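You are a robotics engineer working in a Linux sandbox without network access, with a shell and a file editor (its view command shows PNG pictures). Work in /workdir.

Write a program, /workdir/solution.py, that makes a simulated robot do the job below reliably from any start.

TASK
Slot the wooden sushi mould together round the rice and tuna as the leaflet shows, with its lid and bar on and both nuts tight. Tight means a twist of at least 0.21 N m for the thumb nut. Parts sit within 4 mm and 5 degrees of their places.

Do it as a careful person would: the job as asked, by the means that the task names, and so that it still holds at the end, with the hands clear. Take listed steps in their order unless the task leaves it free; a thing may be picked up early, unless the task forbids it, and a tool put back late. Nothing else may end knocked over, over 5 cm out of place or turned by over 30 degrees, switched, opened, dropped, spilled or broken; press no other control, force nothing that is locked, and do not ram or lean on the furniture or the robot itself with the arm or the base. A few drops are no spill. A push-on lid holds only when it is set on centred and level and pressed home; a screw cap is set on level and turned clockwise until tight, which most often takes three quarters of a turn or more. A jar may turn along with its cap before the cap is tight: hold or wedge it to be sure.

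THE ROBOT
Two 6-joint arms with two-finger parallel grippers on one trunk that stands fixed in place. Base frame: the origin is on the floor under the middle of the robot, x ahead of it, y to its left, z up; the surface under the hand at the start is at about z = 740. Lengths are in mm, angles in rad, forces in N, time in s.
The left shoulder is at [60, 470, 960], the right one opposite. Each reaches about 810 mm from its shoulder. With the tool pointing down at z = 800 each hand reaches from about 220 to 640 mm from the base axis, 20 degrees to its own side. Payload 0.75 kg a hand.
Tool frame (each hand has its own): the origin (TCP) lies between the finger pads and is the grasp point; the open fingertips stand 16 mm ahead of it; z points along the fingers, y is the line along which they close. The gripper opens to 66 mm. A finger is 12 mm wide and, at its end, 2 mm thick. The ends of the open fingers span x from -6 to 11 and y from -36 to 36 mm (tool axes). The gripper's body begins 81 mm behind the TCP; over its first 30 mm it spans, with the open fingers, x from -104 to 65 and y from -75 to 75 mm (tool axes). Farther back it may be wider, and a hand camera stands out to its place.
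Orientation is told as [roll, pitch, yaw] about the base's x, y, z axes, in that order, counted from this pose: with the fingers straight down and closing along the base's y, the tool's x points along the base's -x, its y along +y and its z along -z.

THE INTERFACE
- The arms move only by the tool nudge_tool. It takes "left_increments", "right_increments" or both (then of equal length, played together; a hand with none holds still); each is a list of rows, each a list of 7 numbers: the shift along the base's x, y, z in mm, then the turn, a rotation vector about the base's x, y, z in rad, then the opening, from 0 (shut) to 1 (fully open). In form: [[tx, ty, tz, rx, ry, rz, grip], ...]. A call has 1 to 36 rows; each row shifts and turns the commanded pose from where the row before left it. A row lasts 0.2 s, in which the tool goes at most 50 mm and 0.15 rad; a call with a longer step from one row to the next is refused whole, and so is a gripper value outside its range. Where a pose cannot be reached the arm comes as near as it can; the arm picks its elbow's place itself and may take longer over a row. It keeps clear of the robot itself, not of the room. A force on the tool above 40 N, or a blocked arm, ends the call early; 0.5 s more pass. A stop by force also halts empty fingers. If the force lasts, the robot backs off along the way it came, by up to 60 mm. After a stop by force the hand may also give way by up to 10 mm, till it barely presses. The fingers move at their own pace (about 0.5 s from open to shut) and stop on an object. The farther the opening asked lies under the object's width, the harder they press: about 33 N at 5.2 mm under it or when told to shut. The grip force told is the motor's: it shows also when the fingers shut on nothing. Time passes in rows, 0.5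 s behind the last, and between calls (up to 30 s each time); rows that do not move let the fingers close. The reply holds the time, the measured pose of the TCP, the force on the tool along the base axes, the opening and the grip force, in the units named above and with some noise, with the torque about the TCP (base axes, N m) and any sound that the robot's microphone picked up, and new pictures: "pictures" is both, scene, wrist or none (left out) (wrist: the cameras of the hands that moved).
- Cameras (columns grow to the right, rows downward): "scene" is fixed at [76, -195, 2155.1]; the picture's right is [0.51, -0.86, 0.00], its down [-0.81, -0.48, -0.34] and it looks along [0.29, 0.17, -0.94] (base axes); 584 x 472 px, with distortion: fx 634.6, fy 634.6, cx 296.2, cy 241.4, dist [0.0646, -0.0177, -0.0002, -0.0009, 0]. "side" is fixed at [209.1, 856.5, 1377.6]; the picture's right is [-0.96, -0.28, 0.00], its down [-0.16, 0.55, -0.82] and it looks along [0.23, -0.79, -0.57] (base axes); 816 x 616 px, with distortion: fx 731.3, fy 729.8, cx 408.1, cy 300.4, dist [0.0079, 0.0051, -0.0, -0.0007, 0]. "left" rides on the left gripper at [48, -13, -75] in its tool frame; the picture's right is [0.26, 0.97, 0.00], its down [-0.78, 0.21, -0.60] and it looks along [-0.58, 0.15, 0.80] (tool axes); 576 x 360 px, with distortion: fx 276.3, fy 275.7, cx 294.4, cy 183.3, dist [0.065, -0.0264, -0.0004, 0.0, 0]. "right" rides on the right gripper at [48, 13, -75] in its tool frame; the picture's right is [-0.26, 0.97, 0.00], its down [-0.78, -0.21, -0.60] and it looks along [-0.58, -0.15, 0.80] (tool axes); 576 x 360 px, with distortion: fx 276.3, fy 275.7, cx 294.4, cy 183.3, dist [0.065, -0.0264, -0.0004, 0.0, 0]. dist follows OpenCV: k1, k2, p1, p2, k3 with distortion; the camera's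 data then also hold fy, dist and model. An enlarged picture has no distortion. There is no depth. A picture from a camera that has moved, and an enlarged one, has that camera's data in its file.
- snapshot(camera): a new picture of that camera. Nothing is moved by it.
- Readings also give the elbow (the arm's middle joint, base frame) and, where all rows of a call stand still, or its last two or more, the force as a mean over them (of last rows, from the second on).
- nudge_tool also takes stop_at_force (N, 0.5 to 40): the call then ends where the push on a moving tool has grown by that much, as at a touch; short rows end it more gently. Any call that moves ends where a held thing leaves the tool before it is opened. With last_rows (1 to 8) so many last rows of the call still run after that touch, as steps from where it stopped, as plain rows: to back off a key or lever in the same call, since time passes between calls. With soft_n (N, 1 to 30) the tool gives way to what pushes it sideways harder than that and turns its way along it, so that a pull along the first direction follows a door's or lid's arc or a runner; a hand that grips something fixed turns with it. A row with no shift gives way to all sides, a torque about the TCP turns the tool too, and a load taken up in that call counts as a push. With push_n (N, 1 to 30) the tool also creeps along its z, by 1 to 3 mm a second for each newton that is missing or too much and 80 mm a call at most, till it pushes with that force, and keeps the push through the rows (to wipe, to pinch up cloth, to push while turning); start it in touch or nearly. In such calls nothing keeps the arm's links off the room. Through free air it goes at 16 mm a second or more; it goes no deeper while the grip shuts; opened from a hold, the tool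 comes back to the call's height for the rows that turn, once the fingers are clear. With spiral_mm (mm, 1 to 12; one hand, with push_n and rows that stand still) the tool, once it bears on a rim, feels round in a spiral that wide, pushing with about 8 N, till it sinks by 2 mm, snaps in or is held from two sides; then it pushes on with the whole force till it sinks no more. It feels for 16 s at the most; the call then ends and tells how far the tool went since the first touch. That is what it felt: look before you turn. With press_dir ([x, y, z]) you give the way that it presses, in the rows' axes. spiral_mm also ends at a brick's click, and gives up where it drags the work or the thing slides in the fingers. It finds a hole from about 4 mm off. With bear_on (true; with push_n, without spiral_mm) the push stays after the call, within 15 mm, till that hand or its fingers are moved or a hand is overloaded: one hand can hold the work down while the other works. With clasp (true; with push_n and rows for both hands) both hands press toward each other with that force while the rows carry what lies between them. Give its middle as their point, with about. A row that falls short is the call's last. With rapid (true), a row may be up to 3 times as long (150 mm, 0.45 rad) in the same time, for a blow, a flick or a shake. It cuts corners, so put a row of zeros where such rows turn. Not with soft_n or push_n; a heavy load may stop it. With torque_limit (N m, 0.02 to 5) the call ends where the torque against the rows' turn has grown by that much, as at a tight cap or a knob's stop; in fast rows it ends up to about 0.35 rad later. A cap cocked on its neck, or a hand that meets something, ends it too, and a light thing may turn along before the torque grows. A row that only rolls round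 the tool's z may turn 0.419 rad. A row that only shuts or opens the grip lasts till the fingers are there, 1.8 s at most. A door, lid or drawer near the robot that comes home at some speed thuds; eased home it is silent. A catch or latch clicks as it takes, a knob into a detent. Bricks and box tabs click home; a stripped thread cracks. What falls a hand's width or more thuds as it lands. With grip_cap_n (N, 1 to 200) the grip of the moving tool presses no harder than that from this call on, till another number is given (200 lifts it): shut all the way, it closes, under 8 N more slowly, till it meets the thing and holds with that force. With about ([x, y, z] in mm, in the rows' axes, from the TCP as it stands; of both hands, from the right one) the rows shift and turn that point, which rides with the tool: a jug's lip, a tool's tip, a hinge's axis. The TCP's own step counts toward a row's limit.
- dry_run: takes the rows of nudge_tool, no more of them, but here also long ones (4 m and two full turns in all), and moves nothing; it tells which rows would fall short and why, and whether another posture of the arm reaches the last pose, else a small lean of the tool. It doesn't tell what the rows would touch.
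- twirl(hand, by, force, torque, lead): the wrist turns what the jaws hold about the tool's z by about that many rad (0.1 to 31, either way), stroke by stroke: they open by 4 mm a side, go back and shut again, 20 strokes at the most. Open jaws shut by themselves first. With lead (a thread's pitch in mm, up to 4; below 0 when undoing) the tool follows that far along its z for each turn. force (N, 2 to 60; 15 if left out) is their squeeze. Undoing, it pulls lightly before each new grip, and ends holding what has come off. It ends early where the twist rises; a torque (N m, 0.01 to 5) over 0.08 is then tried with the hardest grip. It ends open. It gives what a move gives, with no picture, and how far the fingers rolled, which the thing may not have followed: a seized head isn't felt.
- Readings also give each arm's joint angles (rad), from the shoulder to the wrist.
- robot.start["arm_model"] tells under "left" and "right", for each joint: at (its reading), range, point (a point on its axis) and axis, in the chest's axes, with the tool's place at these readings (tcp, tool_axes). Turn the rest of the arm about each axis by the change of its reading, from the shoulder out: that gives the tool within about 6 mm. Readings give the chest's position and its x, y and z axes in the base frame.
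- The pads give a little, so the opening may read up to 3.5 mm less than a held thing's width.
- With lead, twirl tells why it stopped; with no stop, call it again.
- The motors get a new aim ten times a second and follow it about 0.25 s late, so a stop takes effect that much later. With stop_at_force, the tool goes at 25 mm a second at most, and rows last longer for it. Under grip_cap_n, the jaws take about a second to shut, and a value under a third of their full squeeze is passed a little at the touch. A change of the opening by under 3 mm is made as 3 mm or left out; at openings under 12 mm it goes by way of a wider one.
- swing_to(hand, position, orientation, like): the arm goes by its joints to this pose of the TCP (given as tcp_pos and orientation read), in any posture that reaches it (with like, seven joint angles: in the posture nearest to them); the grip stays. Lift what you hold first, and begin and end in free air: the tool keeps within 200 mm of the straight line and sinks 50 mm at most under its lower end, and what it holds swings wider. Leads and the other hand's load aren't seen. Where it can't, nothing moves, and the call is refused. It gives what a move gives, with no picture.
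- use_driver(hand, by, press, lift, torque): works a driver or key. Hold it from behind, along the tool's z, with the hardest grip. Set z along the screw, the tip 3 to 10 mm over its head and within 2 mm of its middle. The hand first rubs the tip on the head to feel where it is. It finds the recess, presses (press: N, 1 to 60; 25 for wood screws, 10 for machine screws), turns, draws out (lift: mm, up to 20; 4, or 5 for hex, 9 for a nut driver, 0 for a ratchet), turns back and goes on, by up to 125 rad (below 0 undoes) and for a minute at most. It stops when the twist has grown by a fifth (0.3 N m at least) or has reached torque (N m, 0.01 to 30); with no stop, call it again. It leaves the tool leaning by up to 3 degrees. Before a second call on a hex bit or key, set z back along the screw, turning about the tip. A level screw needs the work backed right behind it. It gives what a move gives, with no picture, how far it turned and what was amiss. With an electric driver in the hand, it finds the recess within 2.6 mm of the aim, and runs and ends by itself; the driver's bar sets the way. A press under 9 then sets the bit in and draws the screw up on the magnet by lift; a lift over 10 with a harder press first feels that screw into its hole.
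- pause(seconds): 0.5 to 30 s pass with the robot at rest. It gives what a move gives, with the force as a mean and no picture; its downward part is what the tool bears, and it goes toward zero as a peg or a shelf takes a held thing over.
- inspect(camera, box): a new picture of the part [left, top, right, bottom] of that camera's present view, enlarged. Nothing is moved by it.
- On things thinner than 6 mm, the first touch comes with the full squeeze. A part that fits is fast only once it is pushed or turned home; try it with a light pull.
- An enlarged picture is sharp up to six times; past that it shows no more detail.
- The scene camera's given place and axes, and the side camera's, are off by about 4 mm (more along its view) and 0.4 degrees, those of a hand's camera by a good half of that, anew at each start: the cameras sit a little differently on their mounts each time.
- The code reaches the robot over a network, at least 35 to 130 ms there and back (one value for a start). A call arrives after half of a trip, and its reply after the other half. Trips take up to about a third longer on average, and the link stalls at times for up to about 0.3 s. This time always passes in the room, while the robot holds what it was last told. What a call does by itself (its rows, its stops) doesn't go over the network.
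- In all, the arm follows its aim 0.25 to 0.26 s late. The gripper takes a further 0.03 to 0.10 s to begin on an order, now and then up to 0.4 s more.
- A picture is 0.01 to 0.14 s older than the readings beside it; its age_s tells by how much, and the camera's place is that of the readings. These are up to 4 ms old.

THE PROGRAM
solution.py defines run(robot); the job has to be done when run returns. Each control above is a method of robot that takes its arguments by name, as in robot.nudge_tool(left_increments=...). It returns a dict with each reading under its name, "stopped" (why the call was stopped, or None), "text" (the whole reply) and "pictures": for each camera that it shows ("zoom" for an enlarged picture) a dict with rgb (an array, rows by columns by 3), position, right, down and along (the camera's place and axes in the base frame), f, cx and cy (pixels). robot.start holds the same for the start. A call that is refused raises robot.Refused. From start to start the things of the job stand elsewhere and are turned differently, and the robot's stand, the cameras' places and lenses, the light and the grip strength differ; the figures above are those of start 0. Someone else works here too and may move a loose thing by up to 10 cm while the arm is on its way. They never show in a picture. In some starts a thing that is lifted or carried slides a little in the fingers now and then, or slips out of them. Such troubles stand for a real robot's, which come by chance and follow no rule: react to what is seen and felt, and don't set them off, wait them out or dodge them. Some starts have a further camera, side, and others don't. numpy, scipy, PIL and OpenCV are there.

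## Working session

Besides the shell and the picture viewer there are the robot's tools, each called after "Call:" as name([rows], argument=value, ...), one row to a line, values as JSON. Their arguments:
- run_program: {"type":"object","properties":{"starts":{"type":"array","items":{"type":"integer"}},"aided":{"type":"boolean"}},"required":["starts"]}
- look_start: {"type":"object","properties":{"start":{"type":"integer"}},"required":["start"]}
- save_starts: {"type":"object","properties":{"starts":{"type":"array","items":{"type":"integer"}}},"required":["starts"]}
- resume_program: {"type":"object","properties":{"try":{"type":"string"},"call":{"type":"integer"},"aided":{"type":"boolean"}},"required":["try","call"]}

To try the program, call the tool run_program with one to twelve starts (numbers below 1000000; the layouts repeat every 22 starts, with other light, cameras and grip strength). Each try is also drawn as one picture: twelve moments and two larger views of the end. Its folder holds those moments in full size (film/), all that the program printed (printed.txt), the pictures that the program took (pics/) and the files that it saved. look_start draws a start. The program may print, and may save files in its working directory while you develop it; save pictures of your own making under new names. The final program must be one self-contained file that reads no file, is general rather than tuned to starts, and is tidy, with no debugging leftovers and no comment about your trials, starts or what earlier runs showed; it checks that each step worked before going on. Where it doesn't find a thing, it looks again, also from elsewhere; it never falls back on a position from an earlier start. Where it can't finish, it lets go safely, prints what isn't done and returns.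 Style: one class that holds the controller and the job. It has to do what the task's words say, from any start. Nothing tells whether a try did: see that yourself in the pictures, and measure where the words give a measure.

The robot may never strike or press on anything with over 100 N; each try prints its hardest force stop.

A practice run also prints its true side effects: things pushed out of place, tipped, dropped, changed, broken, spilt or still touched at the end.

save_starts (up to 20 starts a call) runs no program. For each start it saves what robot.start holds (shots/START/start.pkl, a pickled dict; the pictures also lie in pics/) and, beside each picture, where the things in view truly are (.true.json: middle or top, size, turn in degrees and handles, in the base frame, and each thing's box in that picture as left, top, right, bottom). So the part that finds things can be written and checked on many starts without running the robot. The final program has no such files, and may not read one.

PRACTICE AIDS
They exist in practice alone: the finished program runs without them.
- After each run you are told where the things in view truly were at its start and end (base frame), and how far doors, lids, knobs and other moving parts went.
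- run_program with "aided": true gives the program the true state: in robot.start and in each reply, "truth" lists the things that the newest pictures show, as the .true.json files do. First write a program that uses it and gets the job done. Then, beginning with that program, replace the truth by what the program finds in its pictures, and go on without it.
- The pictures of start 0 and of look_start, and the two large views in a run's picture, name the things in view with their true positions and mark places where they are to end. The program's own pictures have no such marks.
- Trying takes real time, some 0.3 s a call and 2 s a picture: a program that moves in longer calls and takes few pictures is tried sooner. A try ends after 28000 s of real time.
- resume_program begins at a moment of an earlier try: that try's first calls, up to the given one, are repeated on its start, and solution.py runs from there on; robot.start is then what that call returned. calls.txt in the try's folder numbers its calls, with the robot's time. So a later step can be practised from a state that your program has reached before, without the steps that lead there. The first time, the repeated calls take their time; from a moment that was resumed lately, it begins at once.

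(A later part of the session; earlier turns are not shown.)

```bash
cd /workdir; sed -n 291,580p dev/src/f_handle.py
```

```text
    def align(self, arm, seat):
        """Holds the part right over its seat."""
        part, lead = arm.held, self.where(seat.on)[:3, :3] @ seat.lead
        for attempt in range(12):
            if not self.glide(arm, self.carrying(arm, seat, seat.hover), lead, learn=0.008 if attempt else 0.02):
                raise Setback(f'the {part.name} has met something over its place')
            limit = seat.fit * (1 + attempt / 8)
            first = np.abs(self.astray(part, seat, seat.hover)).max(0)
            if attempt % 4 == 0 or first[:2].max() < limit:
                self.check_hold(arm, self.corners([part], 35))
                miss = np.abs(self.astray(part, seat, seat.hover)).max(0)
                self.log('  align', attempt, first, miss)
                if miss[:2].max() < limit and miss[2] < 3:
                    return

    def lower(self, arm, seat, bottom):
        """Lowers the part from its hover in short steps, and wiggles it where it is held up."""
        def lag():
            miss = self.astray(arm.held, seat, rise)
            self.log('  lower', round(rise), miss.mean(0), np.abs(miss).max(0), self.reply[arm.name + '_contact_force'])
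            return miss[:, 2].mean()

        for rise in np.linspace(seat.hover, bottom, int((seat.hover - bottom) / 5) + 2)[1:]:
            self.go(arm, self.carrying(arm, seat, rise), pace=2.0, learn=0)
            if 0 < seat.ledge - rise < 5:
                self.wiggle(arm, self.carrying(arm, seat, rise), 2.0)
            if lag() < 2.2 or not seat.entry:
                self.learn(arm, 0.005 * (rise > seat.entry))
                self.jolt((0 < rise < seat.entry) / 30)
                continue
            self.jolt()
            if rise + lag() < seat.entry - 10 or not any(
                    self.wiggle(arm, self.carrying(arm, seat, rise - radius), radius) and lag() < 2.2
                    for radius in (1.5, 2.5, 3.5)):
                break

    def check_base(self, arm):
        """Makes sure where the base is, first of all through the camera of the hand that watches this one."""
        if not any(self.sight(camera, self.base, NUDGED, self.corners([self.base], 20))
                   for camera in (self.other(arm).camera, self.scene, arm.camera)):
            raise Setback('the base is not where it was')

    def let_go(self, arm, parent):
        """Opens the fingers and lifts the hand off."""
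        part, arm.held = arm.held, None
        part.model = MODELS[part.name]
        self.attach(part, parent)
        self.set_grip(arm, arm.grasp.width + (OPENING if arm.grasp.width > 20 else RELEASE))
        self.withdraw(arm)
        self.loosen(part, spread(1, 1))

    def set_down(self, arm, seat):
        """Sets the part into its seat and lets go of it."""
        part = arm.held
        self.travel(arm, pose(self.where(seat.on)[:3, :3] @ seat.lead) @ self.carrying(arm, seat, seat.hover + 5))
        self.loosen(part, self.slide_doubt(arm) / 50)
        if seat.step:
            self.check_base(arm)
        self.check_hold(arm, self.corners([part], 60))
        part.seat = seat if seat.step else None
        for _ in range(3):
            self.align(arm, seat)
            self.lower(arm, seat, self.drop(seat, self.relation(part, arm)[0]))
            if seat.entry:
                self.check_base(arm)
            self.loosen(part, self.slide_doubt(arm) / 50)
            seen, miss = self.check_hold(arm, self.corners([part], 35)), self.astray(part, seat)
            bottom = self.drop(seat, self.relation(part, arm)[0])
            self.log('  down', miss.mean(0), np.abs(miss).max(0), 'bottom', bottom)
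            self.film(part)
            deep = miss[:, 2].max() < max(bottom + 6 * (miss[:, 2].mean() < bottom + 2.5), seat.entry - 4)
            if not seat.step or seen and deep and norm(miss.mean(0)[:2]) < seat.slack + 2:
                break
            self.go(arm, self.carrying(arm, seat, seat.hover + 5), pace=4, learn=0)
        else:
            raise Setback(f'the {part.name} does not go in')
        for _ in range(3):
            # Fingertips below the floor would push the food aside as they open.
            excess = seat.floor - apply(self.relation(seat.on, arm)[0], fingers(12).probes)[:, 2].min()
            self.log('  excess', excess)
            if excess > 0.5:
                self.go(arm, lifted(self.where(arm), excess), pace=0.7, learn=0)
        self.let_go(arm, seat.on)
        fall = max(miss[:, 2].mean() - 3, 0)
        self.loosen(part, spread((0, 0, fall / 2), (0, fall / 8, 0)))
        self.jolt(0.2 * bool(seat.entry))
        found = self.inspect_work(arm, part)
        self.log('  RELEASED', part.name, found, offset(seat.goal, self.relation(seat.on, part)[0]) * np.repeat((1, 57.3), 3))
        if not found:
            raise Setback(f'the {part.name} is not where it was let go')

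    def pressing(self, part, along):
        """An arm, and its pose with the shut fingertips on the part's top, at most so far along it."""
        options, obstacles = [], self.obstacles(part)
        for arm, share, spin, pitch in itertools.product(self.arms, (1, 0.5, 0), spins('bar'), np.linspace(-0.6, 0.6, 9)):
            tips = pinch((share * along, 0, HOLDS[part.name].top + 5 * abs(pitch)), spin, pitch)
            hand = self.where(part) @ tips @ pose(-FINGERTIP)
            far = norm(offset(self.where(arm), hand) * np.repeat((1, 60), 3))
            options.append((self.strain(arm, hand) + 4 * pitch ** 2 + 8 * (1 - share) + far / 40, arm, hand))
        for cost, arm, hand in sorted(options, key=lambda option: option[0]):
            if cost < np.inf and self.feasible(arm, hand, 0, obstacles, 4):
                return arm, hand
        raise Setback(f'no hand can press the {part.name} home')

    def press_home(self, part):
        """Presses a part that stands proud in its seat down with the shut fingers, unless it leans out of it."""
        for depth in (5, 9, 13, 17):
            miss = offset(part.seat.goal, self.relation(self.base, part)[0])
            home = miss[2] < 1.5 and self.astray(part, part.seat)[:, 2].max() < 2.6
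            if home or abs(miss[3]) > 0.14 and part.name != 'bar':
                return
            arm, hand = self.pressing(part, HOLDS[part.name].reach * np.clip(-miss[4] / 0.012, -1, 1))
            self.watch(self.other(arm))
            self.set_grip(arm, 0)
            self.travel(arm, lifted(hand, 30))
            self.glide(arm, lifted(hand, 3), 20 * Z)
            pressed = pose(self.where(part)[:3, 0] * np.clip(-3 * miss[0], -4, 4) - Z * (depth + miss[2])) @ hand
            self.go(arm, pressed, pace=2.0, learn=0)
            self.log('  press', depth, (self.where(arm) - hand)[:3, 3], self.reply[arm.name + '_contact_force'])
            self.wiggle(arm, pressed, 2.0)
            self.log('  press', (self.where(arm) - hand)[:3, 3], self.reply[arm.name + '_contact_force'])
            self.go(arm, lifted(hand, 8), pace=4)
            self.withdraw(arm)
            self.place(part, self.base, moved(part.seat.goal, miss / 2), spread((1, 0.5, 1), 1) + np.diag(miss ** 2) / 2)
            self.jolt()
            self.check_base(arm)
            found = self.inspect_work(arm, part)
            self.log('  PRESSED', part.name, found, offset(part.seat.goal, self.relation(self.base, part)[0]) * np.repeat((1, 57.3), 3))
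            if not found:
                raise Setback(f'the {part.name} is not where it was pressed')

    def spots(self, part, quarters):
        """Level places for a part, as (what it stands on, pose there): for a nut the fitted bar, else board and table."""
        turns = [level(part.model, (0, 0, 0), turn, quarters) for turn in spins('nut')]
        for bar in self.parts:
            if (bar.name, part.name, quarters) == ('bar', 'nut', 0) and bar.done:
                return [(bar, pose((x, 0, bar.model.high[2])) @ turn) for x in range(-60, 61, 20) for turn in turns]
        found, edge = [], self.board.model.high
        for x, y, turn in itertools.product(range(-500, 501, 25), range(-250, 126, 25), turns):
            corners = np.abs(apply(turn, part.model.box) + (x, y, 0))[:, :2]
            if (corners < edge[:2] - 8).all() or (corners > edge[:2] + 20).all(0).any():
                found.append((self.board, pose((x, y, edge[2] * (corners < edge[:2]).all())) @ turn))
        return found

    def free_spot(self, arm, part, hold, grasp, seat):
        """A seat for putting down a part that is held so, from where a hand can take it on well to this one; or None."""
        above, options = lifted(self.where(self.base) @ seat.goal, seat.hover) @ pose(turn=DOWN), []
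        next_arm = min(self.arms, key=lambda each: norm(apply(above, WRIST) - each.shoulder) - 70 * (each is arm))
        spots, now = self.spots(part, grasp.quarters), self.where(part) @ hold
        on, under = spots[0][0], self.where(spots[0][0])
        for _, goal in spots:
            hand, again = under @ goal @ hold, pose((under @ goal)[:3, 3], DOWN)
            options.append((self.strain(arm, hand) + 2 * self.strain(next_arm, again, 150)
                            + norm(hand[:3, 3] - now[:3, 3]) / 100 + (1 - hand[:3, 1] @ now[:3, 1]), goal))
        others = [(model, frame) for model, frame in self.obstacles(part, self.board, on) if model is not DESK]
        for cost, goal in sorted(options, key=lambda option: option[0]):
            back, room = inverse(under @ goal), 22 if on is self.board else 10
            spot = Record(on=on, goal=goal, step=None, entry=0, hover=8, lead=25 * Z, fit=room / 4, floor=0, ledge=0)
            if (cost < np.inf and all(separation(part.model, model, back @ frame) > room for model, frame in others)
                    and self.fits_in(arm, part, spot, hold, grasp.width)):
                self.log('  spot', (under @ goal)[:3, 3], cost)
                return spot
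        return None

    def put_aside(self, arm, seat):
        """Puts the held part down where a hand can take it on well to this seat."""
        spot = self.free_spot(arm, arm.held, self.relation(arm.held, arm)[0], arm.grasp, seat)
        if not spot:
            raise Setback(f'there is no room to put the {arm.held.name} down')
        self.set_down(arm, spot)

    def deliver(self, arm, seat):
        """Sets the held part into the seat, turned the way that suits the hand's hold, or aside if no way does."""
        hold = self.relation(arm.held, arm)[0]
        for _, turned in sorted(self.fittings(arm, hold, seat), key=lambda option: option[0]):
            if self.fits_in(arm, arm.held, turned, hold, arm.grasp.width, -2):
                return self.set_down(arm, turned)
        return self.put_aside(arm, seat)

    # -------------------------------------------------------------- bringing the base within reach

    def base_is_ready(self):
        """Whether the base lies flat on the table, before the board and along it."""
        flat = self.relation(self.board, self.base)[0]
        beyond = apply(flat, self.base.model.box)[:, 1].max() - self.board.model.low[1]
        self.log('ready?', beyond, flat[:3, 3], np.degrees(rotvec(flat)))
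        return -35 < beyond < -1 and abs(flat[1, 0]) < 0.15

    def route(self):
        """Poses in which the base slides off the board, to lie before it and along it, past the other parts."""
        board, flat = self.where(self.board), self.relation(self.board, self.base)[0]
        deck = strung(np.array([DECK.high[0], -400, 0]), np.array([DECK.high[0], 400, 0]))[::4]
        points = [apply(self.where(part), part.model.probes[::3]) for part in self.parts
                  if part not in (self.base, self.board)]
        points = apply(inverse(board), np.concatenate([deck, *points])) @ (1, 1j, 0)
        start, share = np.r_[flat[:2, 3], 150 * heading(flat[:, 0])], np.linspace(0, 1, 17)[:, None]
        middle, front = apply(inverse(board), (270, -30, 0))[0], self.board.model.low[1] - self.base.model.high[1] - 12
        bends, routes = np.c_[3 * share * (1 - share) ** 2, 3 * share ** 2 * (1 - share)], []
        for turn in [each for each in (-np.pi, 0, np.pi) if abs(150 * each - start[2]) < 300]:
            genes, scatter = np.zeros(7), np.full(7, 40.0)
            for _ in range(6):
                tries = genes + scatter * self.random.standard_normal((120, 7))
                ends = np.array([middle, front, 150 * turn]) + tries[:, None, 6:] * X
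                paths = start + share * (ends - start) + bends @ tries[:, :6].reshape(-1, 2, 3)
                local = (points - paths @ [[1], [1j], [0]]) * np.exp(-1j * paths[..., 2:] / 150)
                gaps = np.maximum(abs(local.real) - self.base.model.high[0], abs(local.imag) - self.base.model.high[1])
                costs = (((15 - gaps.min(2)).clip(0) ** 2).sum(1) / 30 + norm(np.diff(paths, axis=1)).sum(1) / 40
                         + (tries[:, 6] / 25) ** 2 + np.diff(paths[..., 1]).clip(0).sum(1) / 10)
                best = np.argsort(costs)[:15]
                genes, scatter = tries[best].mean(0), tries[best].std(0) + 3
                routes.append((costs[best[0]], paths[best[0]], gaps[best[0]].min(1)))
        cost, path, gaps = min(routes, key=lambda route: route[0])
        self.log('route', cost, gaps.round(), path[0], path[-1])
        tilt = rotvec(pose(turn=-Z * start[2] / 150) @ flat)
        return [board @ pose((x, y, flat[2, 3] * left), Z * turn / 150) @ pose(turn=tilt * left)
                for (x, y, turn), left in zip(path, 1 - share[:, 0])]

    def post_holds(self, frames, facing):
        """Each hand's pose on a post, in the base's frame, that is good at all these poses of the base; or None."""
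        found, obstacles = {}, [self.obstacles(self.base) + [(self.base.model, frame)] for frame in frames]
        for arm in self.arms:
            holds = [(4 * pitch ** 2, pinch((POST * arm.side * facing, 0, 66), spin, pitch))
                     for spin in spins('nut') for pitch in np.linspace(-0.8, 0.8, 9)]
            holds = [(cost + max(self.strain(arm, frame @ hold) for frame in frames), hold) for cost, hold in holds]
            for cost, hold in sorted(holds, key=lambda option: option[0]):
                if cost == np.inf:
                    return None
                angles = np.array([self.aim(arm, frame @ hold) for frame in frames])
                if np.ptp(angles[:, 5]) < 3 and all(self.feasible(arm, frame @ hold, 45, near, 8)
                                                    for frame, near in zip(frames, obstacles)):
                    found[arm] = hold
                    self.log('post', arm.name, cost, np.arccos(-hold[2, 2]))
                    obstacles = [near + self.arm_solids(arm, each) for near, each in zip(obstacles, angles)]
                    break
            else:
                return None
        return found

    def slide_base(self):
        """Slides the base by its two posts toward where both hands reach all of it, as far as one grasp serves."""
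        route = self.route()
        facing = np.sign(route[-1][1, 0])
        for count in (17, 11, 7, 4):
            holds = self.post_holds([route[0], route[count // 2], route[count - 1]], facing)
            if holds:
                break
        else:
            raise Setback('the hands cannot take the posts of the base')
        route = route[:count]
        self.log('stage', count)
        for arm in self.arms:
            self.close_in(arm, self.base, holds[arm], 45)
        for arm in self.arms:
            self.set_grip(arm, 0)
        self.log('posts', [arm.gap for arm in self.arms])
        if min(arm.gap for arm in self.arms) < 12:
            raise Setback('a hand has missed its post')
        holds = {arm: self.relation(self.base, arm)[0] for arm in self.arms}
        posts = np.array([holds[arm][:3, 3] for arm in self.arms])
        lead, last = np.zeros(3), {arm: arm.angles for arm in self.arms}
        for frame in [*route[1:], *[route[-1]] * 3]:
            drawn = pose(frame[:3, 3] + lead * (1, 1, 0), Z * lead[2]) @ pose(turn=frame[:3, :3])
            paths = {arm: np.linspace(last[arm], self.aim(arm, self.reachable(arm, drawn @ holds[arm]), last[arm]), 5)[1:]
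                     for arm in self.arms}
            whole = self.send({arm: self.commands(arm, path) for arm, path in paths.items()})
            last = {arm: path[-1] for arm, path in paths.items()}
            wanted, hands = apply(frame, posts), np.array([self.where(arm)[:3, 3] for arm in self.arms])
            miss = np.r_[(wanted - hands).mean(0)[:2], wrap(heading(wanted[0] - wanted[1]) - heading(hands[0] - hands[1]))]
            lead = (lead + 0.6 * miss).clip((-40, -40, -0.25), (40, 40, 0.25))
            self.log('  slide', miss * (1, 1, 57.3), (wanted - hands)[:, 2], lead * (1, 1, 57.3), [self.reply[arm.name + '_contact_force'] for arm in self.arms], [arm.gap for arm in self.arms])
            if not whole or min(arm.gap for arm in self.arms) < 12:
                break
        self.send({arm: self.commands(arm, [arm.angles] * 3) for arm in self.arms})
        frame = pose(-np.r_[miss[:2], 0]) @ frame @ pose(turn=Z * (np.pi * (frame[1, 0] < 0) - miss[2]))
        self.place(self.base, self.board, inverse(self.where(self.board)) @ frame, spread(5, 2))
        for arm in self.arms:
            self.set_grip(arm, 45)
        for arm in self.arms:
            self.go(arm, lifted(self.where(arm), 95), pace=10)
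            self.set_grip(arm, FULL_GAP)
        for arm in self.arms:
            self.watch(arm)
        for camera in (self.scene, self.left.camera, self.right.camera):
            self.look(camera, self.corners([self.base]))
```

```bash
cd /workdir; cat dev/seg.sh dev/rep.sh dev/ed.py dev/exp5.py dev/exp6.py dev/exp7.py; ls runs/035_start24; cat dev/tools.py
```

```text
#!/bin/bash
# seg.sh RUN t0 t1 [grep -v pattern]
awk -v a=$2 -v b=$3 '{t=substr($1,2)+0} t>=a&&t<=b' /workdir/runs/$1/log.txt | grep -Ev "${4:-zzzz}" | sed -E -e 's/  +/ /g' -e 's/pic ([0-9]+) ([a-z]+) .*\| (.*)\| (.*)\| ERR/p\1 \2 \3\4 ERR/' -e 's/STOP time.*stopped/STOP/' | cut -c1-${5:-130}
#!/bin/bash
# rep.sh NNN : events of all starts of a run
for d in /workdir/runs/$1_start*; do echo "== ${d##*/}"; grep -E "${2:-DROP|SETBACK|closely|SHOVE|ADOPT|Traceback|Error|IN HAND|HANDOVER}" $d/log.txt | grep -v "has slipped" | sed -E 's/  +/ /g; s/FOUND (.*) closely/F \1/; s/merit/m/; s/SETBACK/SB/; s/\[ /[/g' | cut -c1-${3:-140}; done
def sub(f,a,b):
    f='/workdir/dev/'+f; s=open(f).read(); assert s.count(a)==1,(f,s.count(a),a); open(f,'w').write(s.replace(a,b))
def swap(f,start,end,new):
    f='/workdir/dev/'+f; s=open(f).read(); a=s.index(start); b=s.index(end,a+1) if end else len(s); open(f,'w').write(s[:a]+new+s[b:])
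A='src/a_geometry.py';B='src/b_vision.py';C='src/c_models.py';D='src/d_estimate.py';M='src/e_motion.py';H='src/f_handle.py';J='src/g_job.py'
from tools import *
def run(robot):
    b=begin(robot)
    try: b.work()
    except Exception: b.log(traceback.format_exc()); print(traceback.format_exc()[-200:])
    b.flush()
from tools import *
class Dropper(Logged):
    chance=0.4; left_steps=None; dropped=()
    def pick(self,arm,part,grasp):
        r=np.random.default_rng(); self.left_steps=None
        if self.next_seat() not in self.dropped and not part.failures>1 and r.random()<self.chance:
            self.left_steps=int(r.integers(4,46)); self.dropped=(*self.dropped,self.next_seat())
        super().pick(arm,part,grasp)
    def screw_tight(self,nut): pass
    def follow(self,arm,path,learn=0.03,**o):
        if arm.held and self.left_steps is not None:
            if len(path)>self.left_steps:
                n=self.left_steps; self.left_steps=None
                if n: super().follow(arm,path[:n],0)
                self.log('DROP',arm.held.name,self.where(arm.held)[:3,3])
                self.set_grip(arm,arm.grasp.width+14); self.take(self.robot.pause(seconds=1)); self.set_grip(arm,0,HOLDS[arm.held.name].squeeze); self.lose_track(arm)
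                if not self.holding(arm): raise Setback(f'the {arm.held.name} has slipped from the fingers')
                path=path[n:]
            else: self.left_steps-=len(path)
        return super().follow(arm,path,learn,**o)
def run(robot):
    b=begin(robot); b.__class__=Dropper
    try: b.work()
    except Exception: b.log(traceback.format_exc()); print(traceback.format_exc()[-200:])
    b.flush()
from tools import *
def resume(f,until=None):
    def run(robot):
        b,_=load('/workdir/runs/'+f,Counting(robot)); b.reply=robot.start; b.n=500
        if until:
            mark=b.mark
            class Done(Exception): pass
            def m(name):
                b.flush(); b.log('MARK',name)
                if name==until: raise Done()
            b.mark=m; b.save=lambda *a: None
        try: b.work()
        except Exception: b.log(traceback.format_exc()[-600:]); print(traceback.format_exc()[-200:])
        b.flush()
    return run
calls.txt
film
film.png
fit
log.txt
look
pics
printed.txt
side
solution.py
state
import sys; sys.path.insert(0,'/workdir/dev')
from main import *
import main
from mont import mont
import pickle,time,os,io,traceback
np.set_printoptions(precision=1,suppress=True,linewidth=200)
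KIND={'mould base':'base','rice bar':'rice','tuna slice':'tuna','long wall':'long wall','end wall':'end wall','mould lid':'lid','clamp bar':'bar','thumb nut':'nut','black cutting board':'board'}
def truepose(t):
    k=KIND[t['name']]; yaw=np.radians(t['yaw'])
    if k=='board' and np.sin(yaw)>0: yaw+=np.pi
    T=pose(t['centre'],[0,0,yaw])@pose(-MODELS[k].middle)
    if k=='board': T[2,3]=740
    return T
def dots(im,px,cols,k):
    for u,c in zip((px+.5)*k-.5,cols):
        if abs(u).max()<1e4: cv2.circle(im,(int(u[0]*16),int(u[1]*16)),int(11*k),c,-1,cv2.LINE_AA,4)
def canvas(v,k=1.5): return cv2.resize(v.rgb[:,:,::-1],None,fx=k,fy=k,interpolation=cv2.INTER_CUBIC)
def drawfit(im,v,edges,fit,k=1.5):
    dots(im,np.concatenate([project(v,apply(f,e[:,:3])) for f,e in zip(fit.frames,edges)]),[(0,255,0) if f>.35 else (255,0,255) for f in fit.found],k)
def deg(x): x=np.array(x,float); x[...,3:]*=57.3; return x
SHARED={**{('m',k):v for k,v in MODELS.items()},**{('q',k):v for k,v in SQUEEZED.items()},**{('s',i):v for i,v in enumerate(SEATS)}}
class P(pickle.Pickler):
    ids={id(v):k for k,v in SHARED.items()}
    def persistent_id(self,o): return self.ids.get(id(o))
class U(pickle.Unpickler):
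    def persistent_load(self,k): return SHARED[tuple(k)]
def load(f,robot=None,cls=None):
    d,extra=U(open(f,'rb')).load(); b=(cls or Logged).__new__(cls or Logged); d.pop('shifted',None); vars(b).update(d); b.robot=robot; b.im=None
    return b,extra
class Counting:
    def __init__(s,r): s.r=r; s.n=0; s.start=r.start; s.Refused=r.Refused
    def __getattr__(s,k):
        if k=='truth': return None
        def f(**kw):
            s.n+=1; r=getattr(s.r,k)(**kw)
            if r.get('truth'): s.truth=r['truth']
            return r
        return f
class Logged(MouldBuilder):
    n=0; im=None; quiet=False
    def log(self,*a):
        if self.quiet: return
        with open('log.txt','a') as f: print(f"[{self.reply.get('time',0):.0f}]",*[round(x,2) if isinstance(x,float) else x for x in a],file=f)
    def save(self,f,extra=None):
        os.makedirs(os.path.dirname(f),exist_ok=True)
        d={k:v for k,v in vars(self).items() if k not in('robot','im')}; d['reply']={k:v for k,v in self.reply.items() if k!='pictures'}
        P(open(f,'wb')).dump((d,extra))
    def mark(self,name): self.flush(); self.save(f'state/{name}.pkl'); self.log('MARK',name,'call',self.robot.n)
    def flush(self):
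        if self.im is not None:
            os.makedirs('fit',exist_ok=True); cv2.imwrite(f'fit/{self.n:03d}_{self.cam}.jpg',self.im); self.im=None; self.log('    pic',self.n,self.cam,*self.txt)
    def photograph(self,camera,points=None):
        self.flush(); v=super().photograph(camera,points); self.n+=1; self.im=canvas(v); self.cam=camera.name; self.txt=[]
        self.save(f'look/{self.n:03d}.pkl',(camera.name,{k:x for k,x in vars(v).items() if k!='image'})); return v
    def note(self,view,camera,parts,frames,edges,fit):
        if self.im is None: return
        drawfit(self.im,view,edges,fit); self.txt+=[f'{p.name[:3]}{s*100:.0f}/{len(e)}' for p,s,e in zip(parts,fit.support,edges)]+['|']
    def look(self,*a,**k):
        r=super().look(*a,**k); self.flush(); return r
    def reconsider(self,view,camera,part,doubt):
        T=self.where(part); self.nshift=0; r=super().reconsider(view,camera,part,doubt)
        if norm(offset(T,self.where(part))*np.repeat((1,50),3))>2: self.log('  SHIFTED',camera.name,part.name,deg(offset(T,self.where(part))))
        return r
    def loosen(self,node,doubt): self.nshift=getattr(self,"nshift",0)+1; super().loosen(node,doubt)
    def sight(self,camera,part,*a,**k):
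        r=super().sight(camera,part,*a,**k); self.txt+=[self.versus(part)]; self.flush(); return r
    def versus(self,part):
        T=getattr(self.robot,'truth',None) or []; B=[t for t in T if t['name']=='mould base']; c=apply(self.where(part),part.model.middle)
        P=sorted([t for t in T if KIND.get(t['name'])==part.name],key=lambda t:norm(c-t['centre']))
        if not P: return ''
        if B and part is not self.base: self.gauge=apply(self.where(self.base),self.base.model.middle)-B[0]['centre']
        return f"ERR{c-P[0]['centre']-getattr(self,'gauge',0)} yaw {np.degrees(wrap(heading(self.where(part)[:,0])-np.radians(P[0]['yaw']),np.pi)):.1f} tilt {np.degrees(np.arccos(min(1,self.where(part)[2,2]))):.1f}/{P[0]['tilt']}"
    def take(self,reply):
        super().take(reply); t=reply['text']
        if reply['stopped'] or 'out of reach' in t: self.log('STOP',reply['stopped'],[l for l in t.split('\n') if 'out of reach' in l], [a.gap for a in self.arms], [(a.held.name,self.where(a.held)[:3,3]) for a in self.arms if a.held])
        for k in reply:
            if 'sound' in k or 'heard' in k: self.log('SOUND',reply[k])
    def kind(self,k): return [p for p in self.parts if p.name==k]
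    def film(self,part,half=110):
        if not getattr(self,'side',None): return
        v=self.side; p=apply(inverse(v.frame),apply(self.where(part),part.model.middle)); u=project(v,p); h=half*v.f/p[2]
        box=np.clip([u[0]-h*1.32,u[1]-h,u[0]+h*1.32,u[1]+h],0,np.r_[v.size,v.size])
        try: im=self.robot.inspect(camera='side',box=[int(x) for x in box])['pictures']['zoom']['rgb']
        except Exception: return
        os.makedirs('side',exist_ok=True); cv2.imwrite(f"side/{self.reply['time']:04.0f}.jpg",im[:,:,::-1])
def begin(robot):
    b=Logged(Counting(robot))
    if 'side' in robot.start['pictures']: b.side=make_view(robot.start['pictures']['side']); b.side.image=b.side.rgb=None
    return b
def lookview(extra):
    v=extra[1]; return make_view(dict(rgb=v['rgb'],right=v['frame'][:3,0],down=v['frame'][:3,1],along=v['frame'][:3,2],position=v['frame'][:3,3],f=v['f'],cx=v['centre'][0],cy=v['centre'][1]))
def why(b,arm,hand,gap,obstacles):
    q=b.aim(arm,hand); names={id(v):k for k,v in MODELS.items()}; names.update({id(DECK):'deck',id(DESK):'desk'})
    S=b.arm_solids(arm,q,fingers(round(gap),4.5))[:3]
    r=min((separation(m,o,inverse(f)@g)-4*(n!='fing'),n,names.get(id(o),'arm')) for n,(m,f) in zip(('fing','body','link'),S) for o,g in obstacles)
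    return q.round(2).tolist(),round(r[0],1),r[1:]
```

```bash
cd /workdir; grep -n -E "SETBACK|ADOPTED|LOST|FOUND|FINISH|DROP|RECHECK|PLAN|STOP|RELEASED" runs/035_start24/log.txt | cut -c1-230 | head -70
```

```text
7:[11] FOUND board  [500.3  12.4 745.2] merit 0.74 up [-0.0, -0.0, 1.0] 
12:[11] FOUND base  [345.  -78.2 813.7] merit 0.67 up [-0.06, -0.01, 1.0] ERR[-3.   0.8 -1.3] yaw 0.1 tilt 3.4/4
17:[11] FOUND bar  [559.2  12.1 756.7] merit 0.77 up [-0.01, -0.0, 1.0] ERR[0.2 0.5 1.9] yaw -0.1 tilt 0.7/0
22:[11] FOUND rice  [274.1 330.6 752.5] merit 0.83 up [-0.0, -0.0, 1.0] ERR[1.1 1.  1.7] yaw -0.1 tilt 0.1/0
27:[11] FOUND lid  [644.6 332.5 764.2] merit 0.7 up [-0.0, -0.01, 1.0] ERR[1.7 0.5 0.4] yaw 0.1 tilt 0.5/0
32:[11] FOUND long wall  [ 438.  -267.3  773.8] merit 0.68 up [-0.0, -0.0, 1.0] ERR[-0.7  1.   1. ] yaw -0.1 tilt 0.2/0
37:[11] FOUND long wall  [ 382.7 -267.4  774. ] merit 0.67 up [0.0, -0.0, 1.0] ERR[-0.8  1.2  1.1] yaw -0.1 tilt 0.2/0
42:[11] FOUND end wall  [ 498.2 -223.7  774.1] merit 0.68 up [-0.01, 0.01, 1.0] ERR[-0.3 -0.   1.2] yaw -0.2 tilt 0.7/0
47:[11] FOUND end wall  [ 553.2 -223.6  774.3] merit 0.7 up [-0.01, 0.01, 1.0] ERR[-0.3  0.   1.4] yaw -0.2 tilt 0.6/0
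55:[11] FOUND tuna  [511.3 435.2 752.3] merit 0.6 up [0.06, 0.18, 0.98] ERR[ 1.8 -0.1  4.4] yaw 1.1 tilt 10.7/11
60:[11] FOUND tuna  [496.7 290.3 755.3] merit 0.65 up [0.0, -0.01, 1.0] ERR[1.2 0.9 2.4] yaw -0.4 tilt 0.5/0
65:[11] FOUND nut  [ 504.5 -376.5  757.2] merit 0.65 up [-0.0, -0.0, 1.0] ERR[-1.   0.2  1.3] yaw -58.0 tilt 0.1/0
70:[11] FOUND nut  [ 327.9 -187.8  753.5] merit 0.53 up [0.98, 0.15, 0.1] ERR[-2.5  4.8  0.6] yaw 4.4 tilt 84.1/90
90:[83] LOST nut
102:[100] FOUND nut closely [ 331.  -194.4  754.9] merit 0.59 up [-0.99, -0.11, -0.01] ERR[-0.6  0.1  1.4] yaw -0.8 tilt 90.7/90
188:[315] PLAN rice left cost 0.8 direct [ 1.  -0.  25.9] pitch -0.3 roll 0 lie 0 gap 62
194:[337] DROP rice [274.6 329.  761.2]
195:[346] SETBACK the rice has slipped from the fingers
197:[346] LOST rice
210:[379] FOUND rice closely [273.6 330.1 753.1] merit 0.79 up [-0.01, 0.01, 1.0] ERR[2.  0.3 1.9] yaw -0.5 tilt 0.8/0
233:[394] PLAN rice left cost 1.2 direct [ 3.4 -0.  25.9] pitch -0.45 roll 0 lie 0 gap 62
270:[473]   RELEASED rice True [-0.1  0.7  0.6  0.1 -0.6 -0.3]
272:[473] FINISH rice True [0.5 1.2 1.4]
274:[473] PLAN tuna left cost 0.0 direct [ 3.8  0.  18.2] pitch 0.0 roll 0 lie 0 gap 62
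306:[516]   RELEASED tuna True [-1.9 -0.5  0.6 -0.4  1.1  0.9]
308:[516] FINISH tuna False [2.2 1.  1.5]
310:[516] PLAN tuna left cost 0.0 direct [ 3.8  0.  18.2] pitch 0.0 roll 0 lie 0 gap 62
324:[542] DROP tuna [270.9  23.3 811.1]
325:[551] SETBACK the tuna has slipped from the fingers
327:[551] LOST tuna
340:[581] FOUND tuna closely [270.4  22.1 798.8] merit 0.61 up [0.01, -0.02, 1.0] ERR[0.6 0.4 1.1] yaw -0.2 tilt 1.3/0
343:[600] ADOPTED tuna
364:[620] RECHECK rice [True, True, True] [0.5 1.4 1.7]
366:[620] LOST tuna
368:[620] SETBACK the tuna is not to be found
382:[647] FOUND tuna closely [270.4  22.  797.9] merit 0.64 up [-0.02, -0.01, 1.0] ERR[0.6 0.3 0.3] yaw -0.3 tilt 1.2/0
385:[662] ADOPTED tuna
405:[681] RECHECK rice [True, True, True] [0.4 1.4 1.7]
407:[681] LOST tuna
409:[681] SETBACK the tuna is not to be found
423:[709] FOUND tuna closely [270.7  22.  797.8] merit 0.6 up [0.05, 0.0, 1.0] ERR[1.  0.3 0.1] yaw -0.6 tilt 2.6/0
426:[730] ADOPTED tuna
446:[749] RECHECK rice [True, True, True] [0.4 1.4 1.7]
448:[749] LOST tuna
450:[749] SETBACK the tuna is not to be found
464:[775] FOUND tuna closely [270.5  22.  798.1] merit 0.62 up [0.02, -0.01, 1.0] ERR[0.8 0.3 0.4] yaw -0.8 tilt 1.3/0
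467:[795] ADOPTED tuna
487:[814] RECHECK rice [True, True, True] [0.3 1.3 1.5]
489:[814] LOST tuna
491:[814] SETBACK the tuna is not to be found
505:[839] FOUND tuna closely [270.2  22.1 798.8] merit 0.6 up [0.03, -0.01, 1.0] ERR[0.7 0.4 0.9] yaw -0.6 tilt 2.0/0
508:[858] ADOPTED tuna
529:[878] RECHECK rice [True, True, True] [0.3 1.3 1.5]
531:[878] LOST tuna
533:[878] SETBACK the tuna will not sit right
```

```bash
cd /workdir; grep -n -E "SETBACK|ADOPTED|LOST|closely|FINISH|DROP|RECHECK|PLAN|STOP|RELEASED|SHOVE|PRESSED| find " runs/035_start28/log.txt | sed -E 's/  +/ /g' | cut -c1-190 | sed -n 14,110p
```

```text
67:[12] find 0.6 0.49796805 [ 581.4 -244.3 754.7] [-0.0, -0.0, 1.0]
72:[12] find 0.6 0.49638653 [ 581.3 -244.3 754.7] [-0.0, -0.0, 1.0]
181:[302] PLAN rice left cost 2.1 direct [-1.4 0. 28.6] pitch -0.15 roll -0.1 lie 0 gap 62
191:[333] DROP rice [416.6 232.2 775.3]
192:[342] SETBACK the rice has slipped from the fingers
194:[342] LOST rice
206:[371] find 0.79 0.86660105 [416.5 231.2 760.2] [0.0, -0.01, 1.0]
207:[371] FOUND rice closely [416.5 231. 760.1] merit 0.79 up [0.01, -0.01, 1.0] ERR[-2.1 2. 2. ] yaw 0.2 tilt 0.8/0
230:[384] PLAN rice left cost 0.1 direct [ 1.4 0. 25.5] pitch -0.15 roll 0 lie 0 gap 62
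263:[448] RELEASED rice True [-0.8 -0.2 0.6 -0.4 0.1 0.2]
265:[448] FINISH rice True [0.9 0.5 0.9]
267:[448] PLAN tuna left cost 0.0 direct [ 3.8 0. 18.2] pitch 0.0 roll 0 lie 0 gap 62
300:[499] RELEASED tuna True [ 1.5 1. 0.6 0.7 -0.7 -0.2]
302:[499] FINISH tuna True [1.6 1.1 1.4]
304:[499] SHOVE tuna left [694.9 390.4 758.1] [ 0.3 -0. -1. ] [-55. 0. 0.] [1.6 0.1 5.3]
312:[533] LOST tuna
324:[560] find 0.63 0.6553385 [631. 389.9 753.2] [0.02, 0.0, 1.0]
325:[560] FOUND tuna closely [630.9 389.8 753.2] merit 0.63 up [0.02, 0.0, 1.0] ERR[-2.4 2.8 1. ] yaw 0.6 tilt 1.2/0
346:[598] RECHECK rice [True, True, True] [1.1 0.7 1.2]
351:[598] RECHECK tuna [True, True, True] [1.6 1.3 1.1]
353:[598] PLAN tuna left cost 3.1 direct [-1. 0. 22.5] pitch -0.3 roll 0.1 lie 0 gap 62
387:[652] RELEASED tuna True [ 0.6 0.4 0.9 0.9 -0.9 0.4]
389:[652] FINISH tuna True [0.7 0.6 1.9]
391:[652] PLAN long wall right cost 0.0 direct [ 3.8 0. 55.7] pitch 0.0 roll 0 lie 0 gap 28
427:[716] RELEASED long wall True [0.3 0.3 3.2 0.1 0. 0.2]
434:[738] PRESSED long wall True [ 0.1 0.5 -0.4 0.2 0.1 0.2]
436:[738] FINISH long wall True [0.2 0.8 0.6]
438:[738] PLAN long wall right cost 0.0 direct [ 3.8 0. 55.7] pitch 0.0 roll 0 lie 0 gap 28
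460:[782] DROP long wall [315. -20.2 793.2]
461:[788] SETBACK the long wall has slipped from the fingers
463:[788] LOST long wall
475:[820] find 0.69 0.3 [310.6 -22. 791.3] [-0.14, -0.0, 0.99]
476:[820] FOUND long wall closely [310.9 -22.3 791.3] merit 0.69 up [-0.14, -0.0, 0.99] ERR[-0. 0.7 0.9] yaw 0.7 tilt 8.1/8
495:[851] RECHECK tuna [True, True, True] [2.8 4.4 1.3]
502:[851] RECHECK tuna [True, True, True] [2.1 3.9 1.6]
507:[851] RECHECK long wall [True, True, True] [0.2 0.8 0.2]
509:[851] LOST long wall
510:[851] LOST tuna
511:[851] LOST tuna
523:[880] find 0.68 0.3 [311.3 -22.3 790.6] [-0.14, -0.01, 0.99]
524:[880] FOUND long wall closely [311.4 -22.3 790.5] merit 0.68 up [-0.14, -0.01, 0.99] ERR[ 0.2 1.1 -0. ] yaw 0.8 tilt 7.9/8
537:[901] find 0.5 0.3 [278.5 18. 797.3] [0.05, 0.01, 1.0]
605:[1020] find 0.66 0.3 [281.4 -62.6 797.5] [0.01, 0.0, 1.0]
606:[1020] FOUND tuna closely [281.5 -62.6 797.5] merit 0.66 up [0.01, 0.0, 1.0] ERR[ 0. -0.3 2.1] yaw 0.4 tilt 0.7/0
609:[1037] ADOPTED tuna
612:[1037] SETBACK the tuna is not to be found
614:[1037] LOST tuna
624:[1044] find 0.56 0.3 [278.6 18. 797.1] [0.02, -0.0, 1.0]
625:[1044] FOUND tuna closely [278.7 18. 797.1] merit 0.56 up [0.02, -0.0, 1.0] ERR[0.1 0.3 1.7] yaw 0.3 tilt 1.4/0
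638:[1071] find 0.6 0.3 [281.3 -62.4 797.7] [0.06, 0.01, 1.0]
639:[1071] FOUND tuna closely [281.4 -62.5 797.6] merit 0.6 up [0.06, 0.01, 1.0] ERR[-0.2 -0.2 2.3] yaw 0.5 tilt 3.5/0
642:[1091] ADOPTED tuna
661:[1111] RECHECK rice [None, None, True] [1.3 5.8 2.2]
663:[1111] LOST rice
664:[1111] LOST tuna
676:[1137] find 0.54 0.3 [283.4 -22.4 778.6] [0.04, 0.03, 1.0]
677:[1137] FOUND rice closely [283.4 -22.1 778.9] merit 0.54 up [0.04, 0.02, 1.0] ERR[ 5.8 -0.8 0.5] yaw -0.3 tilt 2.9/0
686:[1155] SETBACK the tuna is not to be found
697:[1164] find 0.6 0.3 [281.5 -62.3 797.7] [0.06, 0.01, 1.0]
698:[1164] FOUND tuna closely [281.6 -62.4 797.6] merit 0.6 up [0.06, 0.01, 1.0] ERR[-0.1 -0.1 2.3] yaw 0.4 tilt 3.2/0
701:[1183] ADOPTED tuna
717:[1183] LOST tuna
723:[1183] SETBACK the tuna is not to be found
734:[1196] find 0.57 0.3 [281.8 -62.9 799.3] [0.02, 0.01, 1.0]
735:[1196] FOUND tuna closely [281.8 -62.8 799.3] merit 0.57 up [0.02, 0.01, 1.0] ERR[ 0.1 -0.5 4. ] yaw 0.1 tilt 1.1/0
757:[1215] SHOVE tuna left [292.5 -59.7 833.2] [ 0. 0. -1.] [-33.8 -9.1 0. ] [0.1 0. 5.5]
784:[1288] LOST tuna
796:[1313] find 0.51 0.3 [280.3 -62.5 798.2] [0.07, 0.0, 1.0]
797:[1313] FOUND tuna closely [280.3 -62.6 798.2] merit 0.51 up [0.06, 0.0, 1.0] ERR[0.6 0.7 3. ] yaw 1.1 tilt 3.7/0
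800:[1331] ADOPTED tuna
815:[1331] LOST tuna
816:[1331] SETBACK the tuna is not to be found
827:[1344] find 0.54 0.3 [278.9 18.3 796.7] [0.04, -0.03, 1.0]
828:[1344] FOUND tuna closely [278.9 18.4 796.7] merit 0.54 up [0.04, -0.03, 1.0] ERR[0.2 0.7 1.5] yaw 0.5 tilt 2.7/0
831:[1363] ADOPTED tuna
846:[1363] LOST tuna
852:[1363] SETBACK the rice will not sit right
863:[1374] find 0.58 0.3 [278.4 17.5 797.2] [0.02, -0.0, 1.0]
864:[1374] FOUND tuna closely [278.5 17.5 797.2] merit 0.58 up [0.02, -0.0, 1.0] ERR[-0.2 -0.2 1.9] yaw 0.7 tilt 1.2/0
867:[1391] ADOPTED tuna
881:[1391] LOST tuna
887:[1391] SETBACK the tuna is not to be found
```

```bash
cd /workdir; for s in 17 39; do echo == $s; grep -n -E "SETBACK|ADOPTED|LOST|closely|DROP|STOP|SHOVE| find " runs/035_start$s/log.txt | sed -E 's/  +/ /g' | cut -c1-170 | awk -F'[][]' '$2>100' | tail -n 28; done
```

```text
== 17
1313:[2590] find 0.4 0.4498902 [216.3 -2.6 788.7] [-0.24, -0.02, 0.97]
1347:[2668] find 0.4 0.22944771 [564.9 63.3 770.7] [-1.0, 0.01, 0.02]
1356:[2686] find 0.2 0.21292675 [635.4 255.7 799.6] [-0.12, -0.02, 0.99]
1358:[2704] STOP stopped in row 36 (right hand): the arm was blocked (hand on something outside); the commanded pose is now the measured one [] [65.8, 66.1] []
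1359:[2704] SETBACK the right arm was stopped on its way
1373:[2726] find 0.37 0.30123034 [211.5 -39.2 762.7] [0.85, -0.03, 0.52]
1382:[2748] find 0.39 0.1926323 [187.8 77.1 764. ] [-0.06, 0.0, 1.0]
1395:[2778] find 0.36 0.21590187 [ 251.7 -210.1 783.1] [-0.01, -0.18, 0.98]
1411:[2817] find 0.4 0.14738353 [376.3 281.4 761.5] [-0.94, -0.0, -0.33]
1439:[2865] find 0.38 0.46986625 [204.3 56.3 764.8] [-0.27, 0.0, 0.96]
1473:[2934] find 0.43 0.22335272 [569. 28.4 767.9] [0.65, 0.05, -0.76]
1475:[2951] STOP stopped in row 35 (right hand): the arm was blocked; the commanded pose is now the measured one [] [65.8, 66.1] []
1476:[2951] SETBACK the right arm was stopped on its way
1490:[2970] find 0.37 0.30908492 [231.6 -39.1 782.7] [1.0, -0.04, -0.01]
1499:[2994] find 0.39 0.20403425 [187.7 86.5 763. ] [-0.06, 0.0, 1.0]
1512:[3026] find 0.37 0.21588495 [ 198.8 -147.1 764.2] [-0.19, -0.01, 0.98]
1546:[3093] find 0.39 0.44259173 [209.3 -3. 775.6] [-1.0, -0.0, -0.07]
1580:[3163] find 0.4 0.22911038 [569.6 41.5 786.2] [-0.63, -0.08, 0.78]
1582:[3180] STOP stopped in row 35 (right hand): the arm was blocked (hand on something outside); the commanded pose is now the measured one [] [65.8, 66.1] []
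1583:[3180] SETBACK the right arm was stopped on its way
1597:[3202] find 0.43 0.31214747 [188.5 -31.5 761.6] [-0.06, -0.02, 1.0]
1606:[3222] find 0.38 0.2036575 [187.6 93.5 764.3] [-0.06, -0.0, 1.0]
1619:[3253] find 0.36 0.21169466 [ 215.2 -150.4 838. ] [0.86, 0.0, 0.51]
1635:[3292] find 0.39 0.1445768 [358.4 273.3 762. ] [-0.96, -0.01, -0.28]
1663:[3342] find 0.42 0.44301224 [248.9 27.4 791.5] [-0.39, 0.04, 0.92]
1697:[3416] find 0.36 0.21864751 [585.4 25.2 777.7] [-1.0, 0.09, -0.02]
1699:[3438] STOP stopped in row 12 (right hand): the arm was blocked (hand on something outside); the commanded pose is now the measured one [] [65.8, 66.1] []
1700:[3438] SETBACK the right arm was stopped on its way
== 39
514:[925] find 0.36 0.17002983 [ 201.9 -112.7 764.5] [0.2, -0.01, 0.98]
576:[1046] find 0.36 0.2245383 [604.6 29. 769.2] [0.89, -0.01, 0.45]
578:[1064] STOP stopped in row 31 (right hand): the arm was blocked (hand on something outside); the commanded pose is now the measured one [] [65.9, 65.9] []
579:[1064] SETBACK the right arm was stopped on its way
593:[1084] find 0.44 0.3 [326.1 8. 781.1] [-0.55, -0.06, 0.83]
602:[1102] find 0.37 0.26063693 [213.8 -44.9 763. ] [-0.87, -0.01, -0.5]
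611:[1133] find 0.36 0.17272976 [208. 106. 802.] [-0.93, 0.1, 0.35]
620:[1158] find 0.41 0.16511145 [ 206.3 -110.5 833.5] [-0.98, -0.0, -0.21]
682:[1276] find 0.36 0.22695264 [577.6 15.8 789.9] [-0.3, 0.15, 0.94]
684:[1294] STOP stopped in row 35 (right hand): the arm was blocked; the commanded pose is now the measured one [] [65.9, 65.9] []
685:[1294] SETBACK the right arm was stopped on its way
699:[1314] find 0.4 0.3 [306.4 -44.6 809.4] [-0.51, 0.04, 0.86]
708:[1335] find 0.39 0.26231858 [215.8 -1.8 818.6] [-0.97, -0.0, 0.24]
717:[1359] find 0.36 0.17047495 [196.1 97.3 826.2] [-0.93, 0.14, 0.33]
726:[1386] find 0.37 0.16254622 [ 200.2 -119.8 765.6] [-0.21, -0.0, 0.98]
788:[1510] find 0.36 0.24027179 [583.1 4.2 774.1] [-0.31, -0.0, 0.95]
790:[1528] STOP stopped in row 30 (right hand): the arm was blocked; the commanded pose is now the measured one [] [65.9, 65.9] []
791:[1528] SETBACK the right arm was stopped on its way
805:[1548] find 0.48 0.3 [334.8 -0.8 770. ] [-0.56, -0.02, 0.83]
814:[1567] find 0.39 0.25705504 [214.7 -16.1 808.2] [-0.68, -0.2, 0.7]
823:[1598] find 0.37 0.16549161 [210.5 108.9 798.4] [-0.98, 0.08, 0.18]
832:[1625] find 0.36 0.16333868 [ 210.3 -130.1 787. ] [-0.99, 0.01, 0.16]
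845:[1656] find 0.36 0.19074322 [ 209. -198.8 774.4] [-0.8, -0.1, 0.59]
854:[1675] find 0.36 0.14832953 [223.2 -38.4 772.6] [0.9, -0.0, 0.43]
913:[1788] find 0.45 0.23363073 [572.5 44.2 765.8] [0.64, -0.02, -0.76]
922:[1812] find 0.36 0.21019293 [ 196.3 -455. 830. ] [-0.99, 0.13, 0.07]
931:[1837] find 0.18 0.1769881 [642.7 270. 785. ] [-0.34, 0.34, 0.88]
966:[1883] SETBACK the long wall is not to be found
```

```bash
cd /workdir; grep -n -E "travel|STOP" runs/035_start39/log.txt | sed -E 's/  +/ /g' | cut -c1-150 | awk -F'[][]' '$2>925 && $2<1100'; grep -n -E "DROP" runs/035_start39/log.txt runs/035_start17/log.txt| tail -12; cat runs/035_start39/printed.txt | tail; ls runs/035_start39/side runs/035_start17/side | tail -5; ls runs/035_start39/film
```

```text
516:[943] travel left [372. 111.6 994.5] room 26 try 1 
519:[947] travel left [388.5 335.1 994.5] room 26 try 1 
522:[952] travel left [455.7 393.1 994.5] room 26 try 1 
525:[959] travel left [298.6 136.1 994.5] room 26 try 1 
528:[965] travel left [484.7 192.4 994.5] room 26 try 1 
531:[970] travel left [484.1 458.3 994.5] room 26 try 1 
534:[974] travel left [314.1 488.3 994.5] room 26 try 1 
537:[978] travel left [181.4 493.9 994.5] room 26 try 1 
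540:[983] travel left [321.8 305.9 994.5] room 26 try 1 
543:[988] travel left [ 70. 190. 1010.] room 26 try 1 
544:[995] travel right [ 371.3 -111.1 994.4] room 26 try 1 
547:[999] travel right [ 388.2 -334.3 994.4] room 26 try 1 
550:[1003] travel right [ 455. -393.6 994.4] room 26 try 1 
553:[1010] travel right [ 297.8 -136.1 994.4] room 26 try 1 
556:[1016] travel right [ 484.2 -191.7 994.4] room 26 try 1 
559:[1021] travel right [ 484. -457.4 994.4] room 26 try 1 
562:[1026] travel right [ 314. -487.4 994.4] room 26 try 1 
565:[1029] travel right [ 180.8 -493.3 994.4] room 26 try 1 
568:[1034] travel left [ 383.2 205.2 1021.8] room 26 try 1 
569:[1040] travel right [ 394.9 -154.1 1021.7] room 26 try 1 
577:[1046] travel right [ 157.4 -571.5 976.2] room 26 try 1 
578:[1064] STOP stopped in row 31 (right hand): the arm was blocked (hand on something outside); the commanded pose is now the measured one [] [65.9, 
582:[1064] travel left [ 70. 190. 1010.] room 26 try 1 
583:[1068] travel right [ 70. -190. 1010.] room 26 try 1 
585:[1076] travel right [ 205. -175.9 976.2] room 26 try 1 
586:[1080] travel left [ 60.4 124.8 1021.8] room 26 try 1 
594:[1084] travel right [ 165.5 -142.2 976.2] room 26 try 1 
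595:[1097] travel left [ 130.2 249.2 1021.8] room 26 try 1 
runs/035_start39/log.txt:146:[214] DROP rice [448.5 274.5 885.9]
runs/035_start39/log.txt:238:[363] DROP tuna [449.  258.6 774.4]
runs/035_start39/log.txt:366:[584] DROP long wall [264.3 -49.8 827.6]
runs/035_start17/log.txt:319:[500] DROP long wall [244.4 -34.6 826.6]
Setback: the rice has slipped from the fingers.
Setback: the tuna has slipped from the fingers.
Setback: the long wall has slipped from the fingers.
Setback: the right arm was stopped on its way.
Setback: the right arm was stopped on its way.
Setback: the right arm was stopped on its way.
Setback: the right arm was stopped on its way.
Setback: the long wall is not to be found.
Not done: long wall, long wall, end wall, end wall, lid, bar, nut, nut.
0253.jpg
0328.jpg
0403.jpg
0477.jpg
0532.jpg
00_0s.png
01_48s.png
02_93s.png
03_156s.png
04_268s.png
05_429s.png
06_592s.png
07_852s.png
08_1064s.png
09_1330s.png
10_1561s.png
11_1900s.png
```

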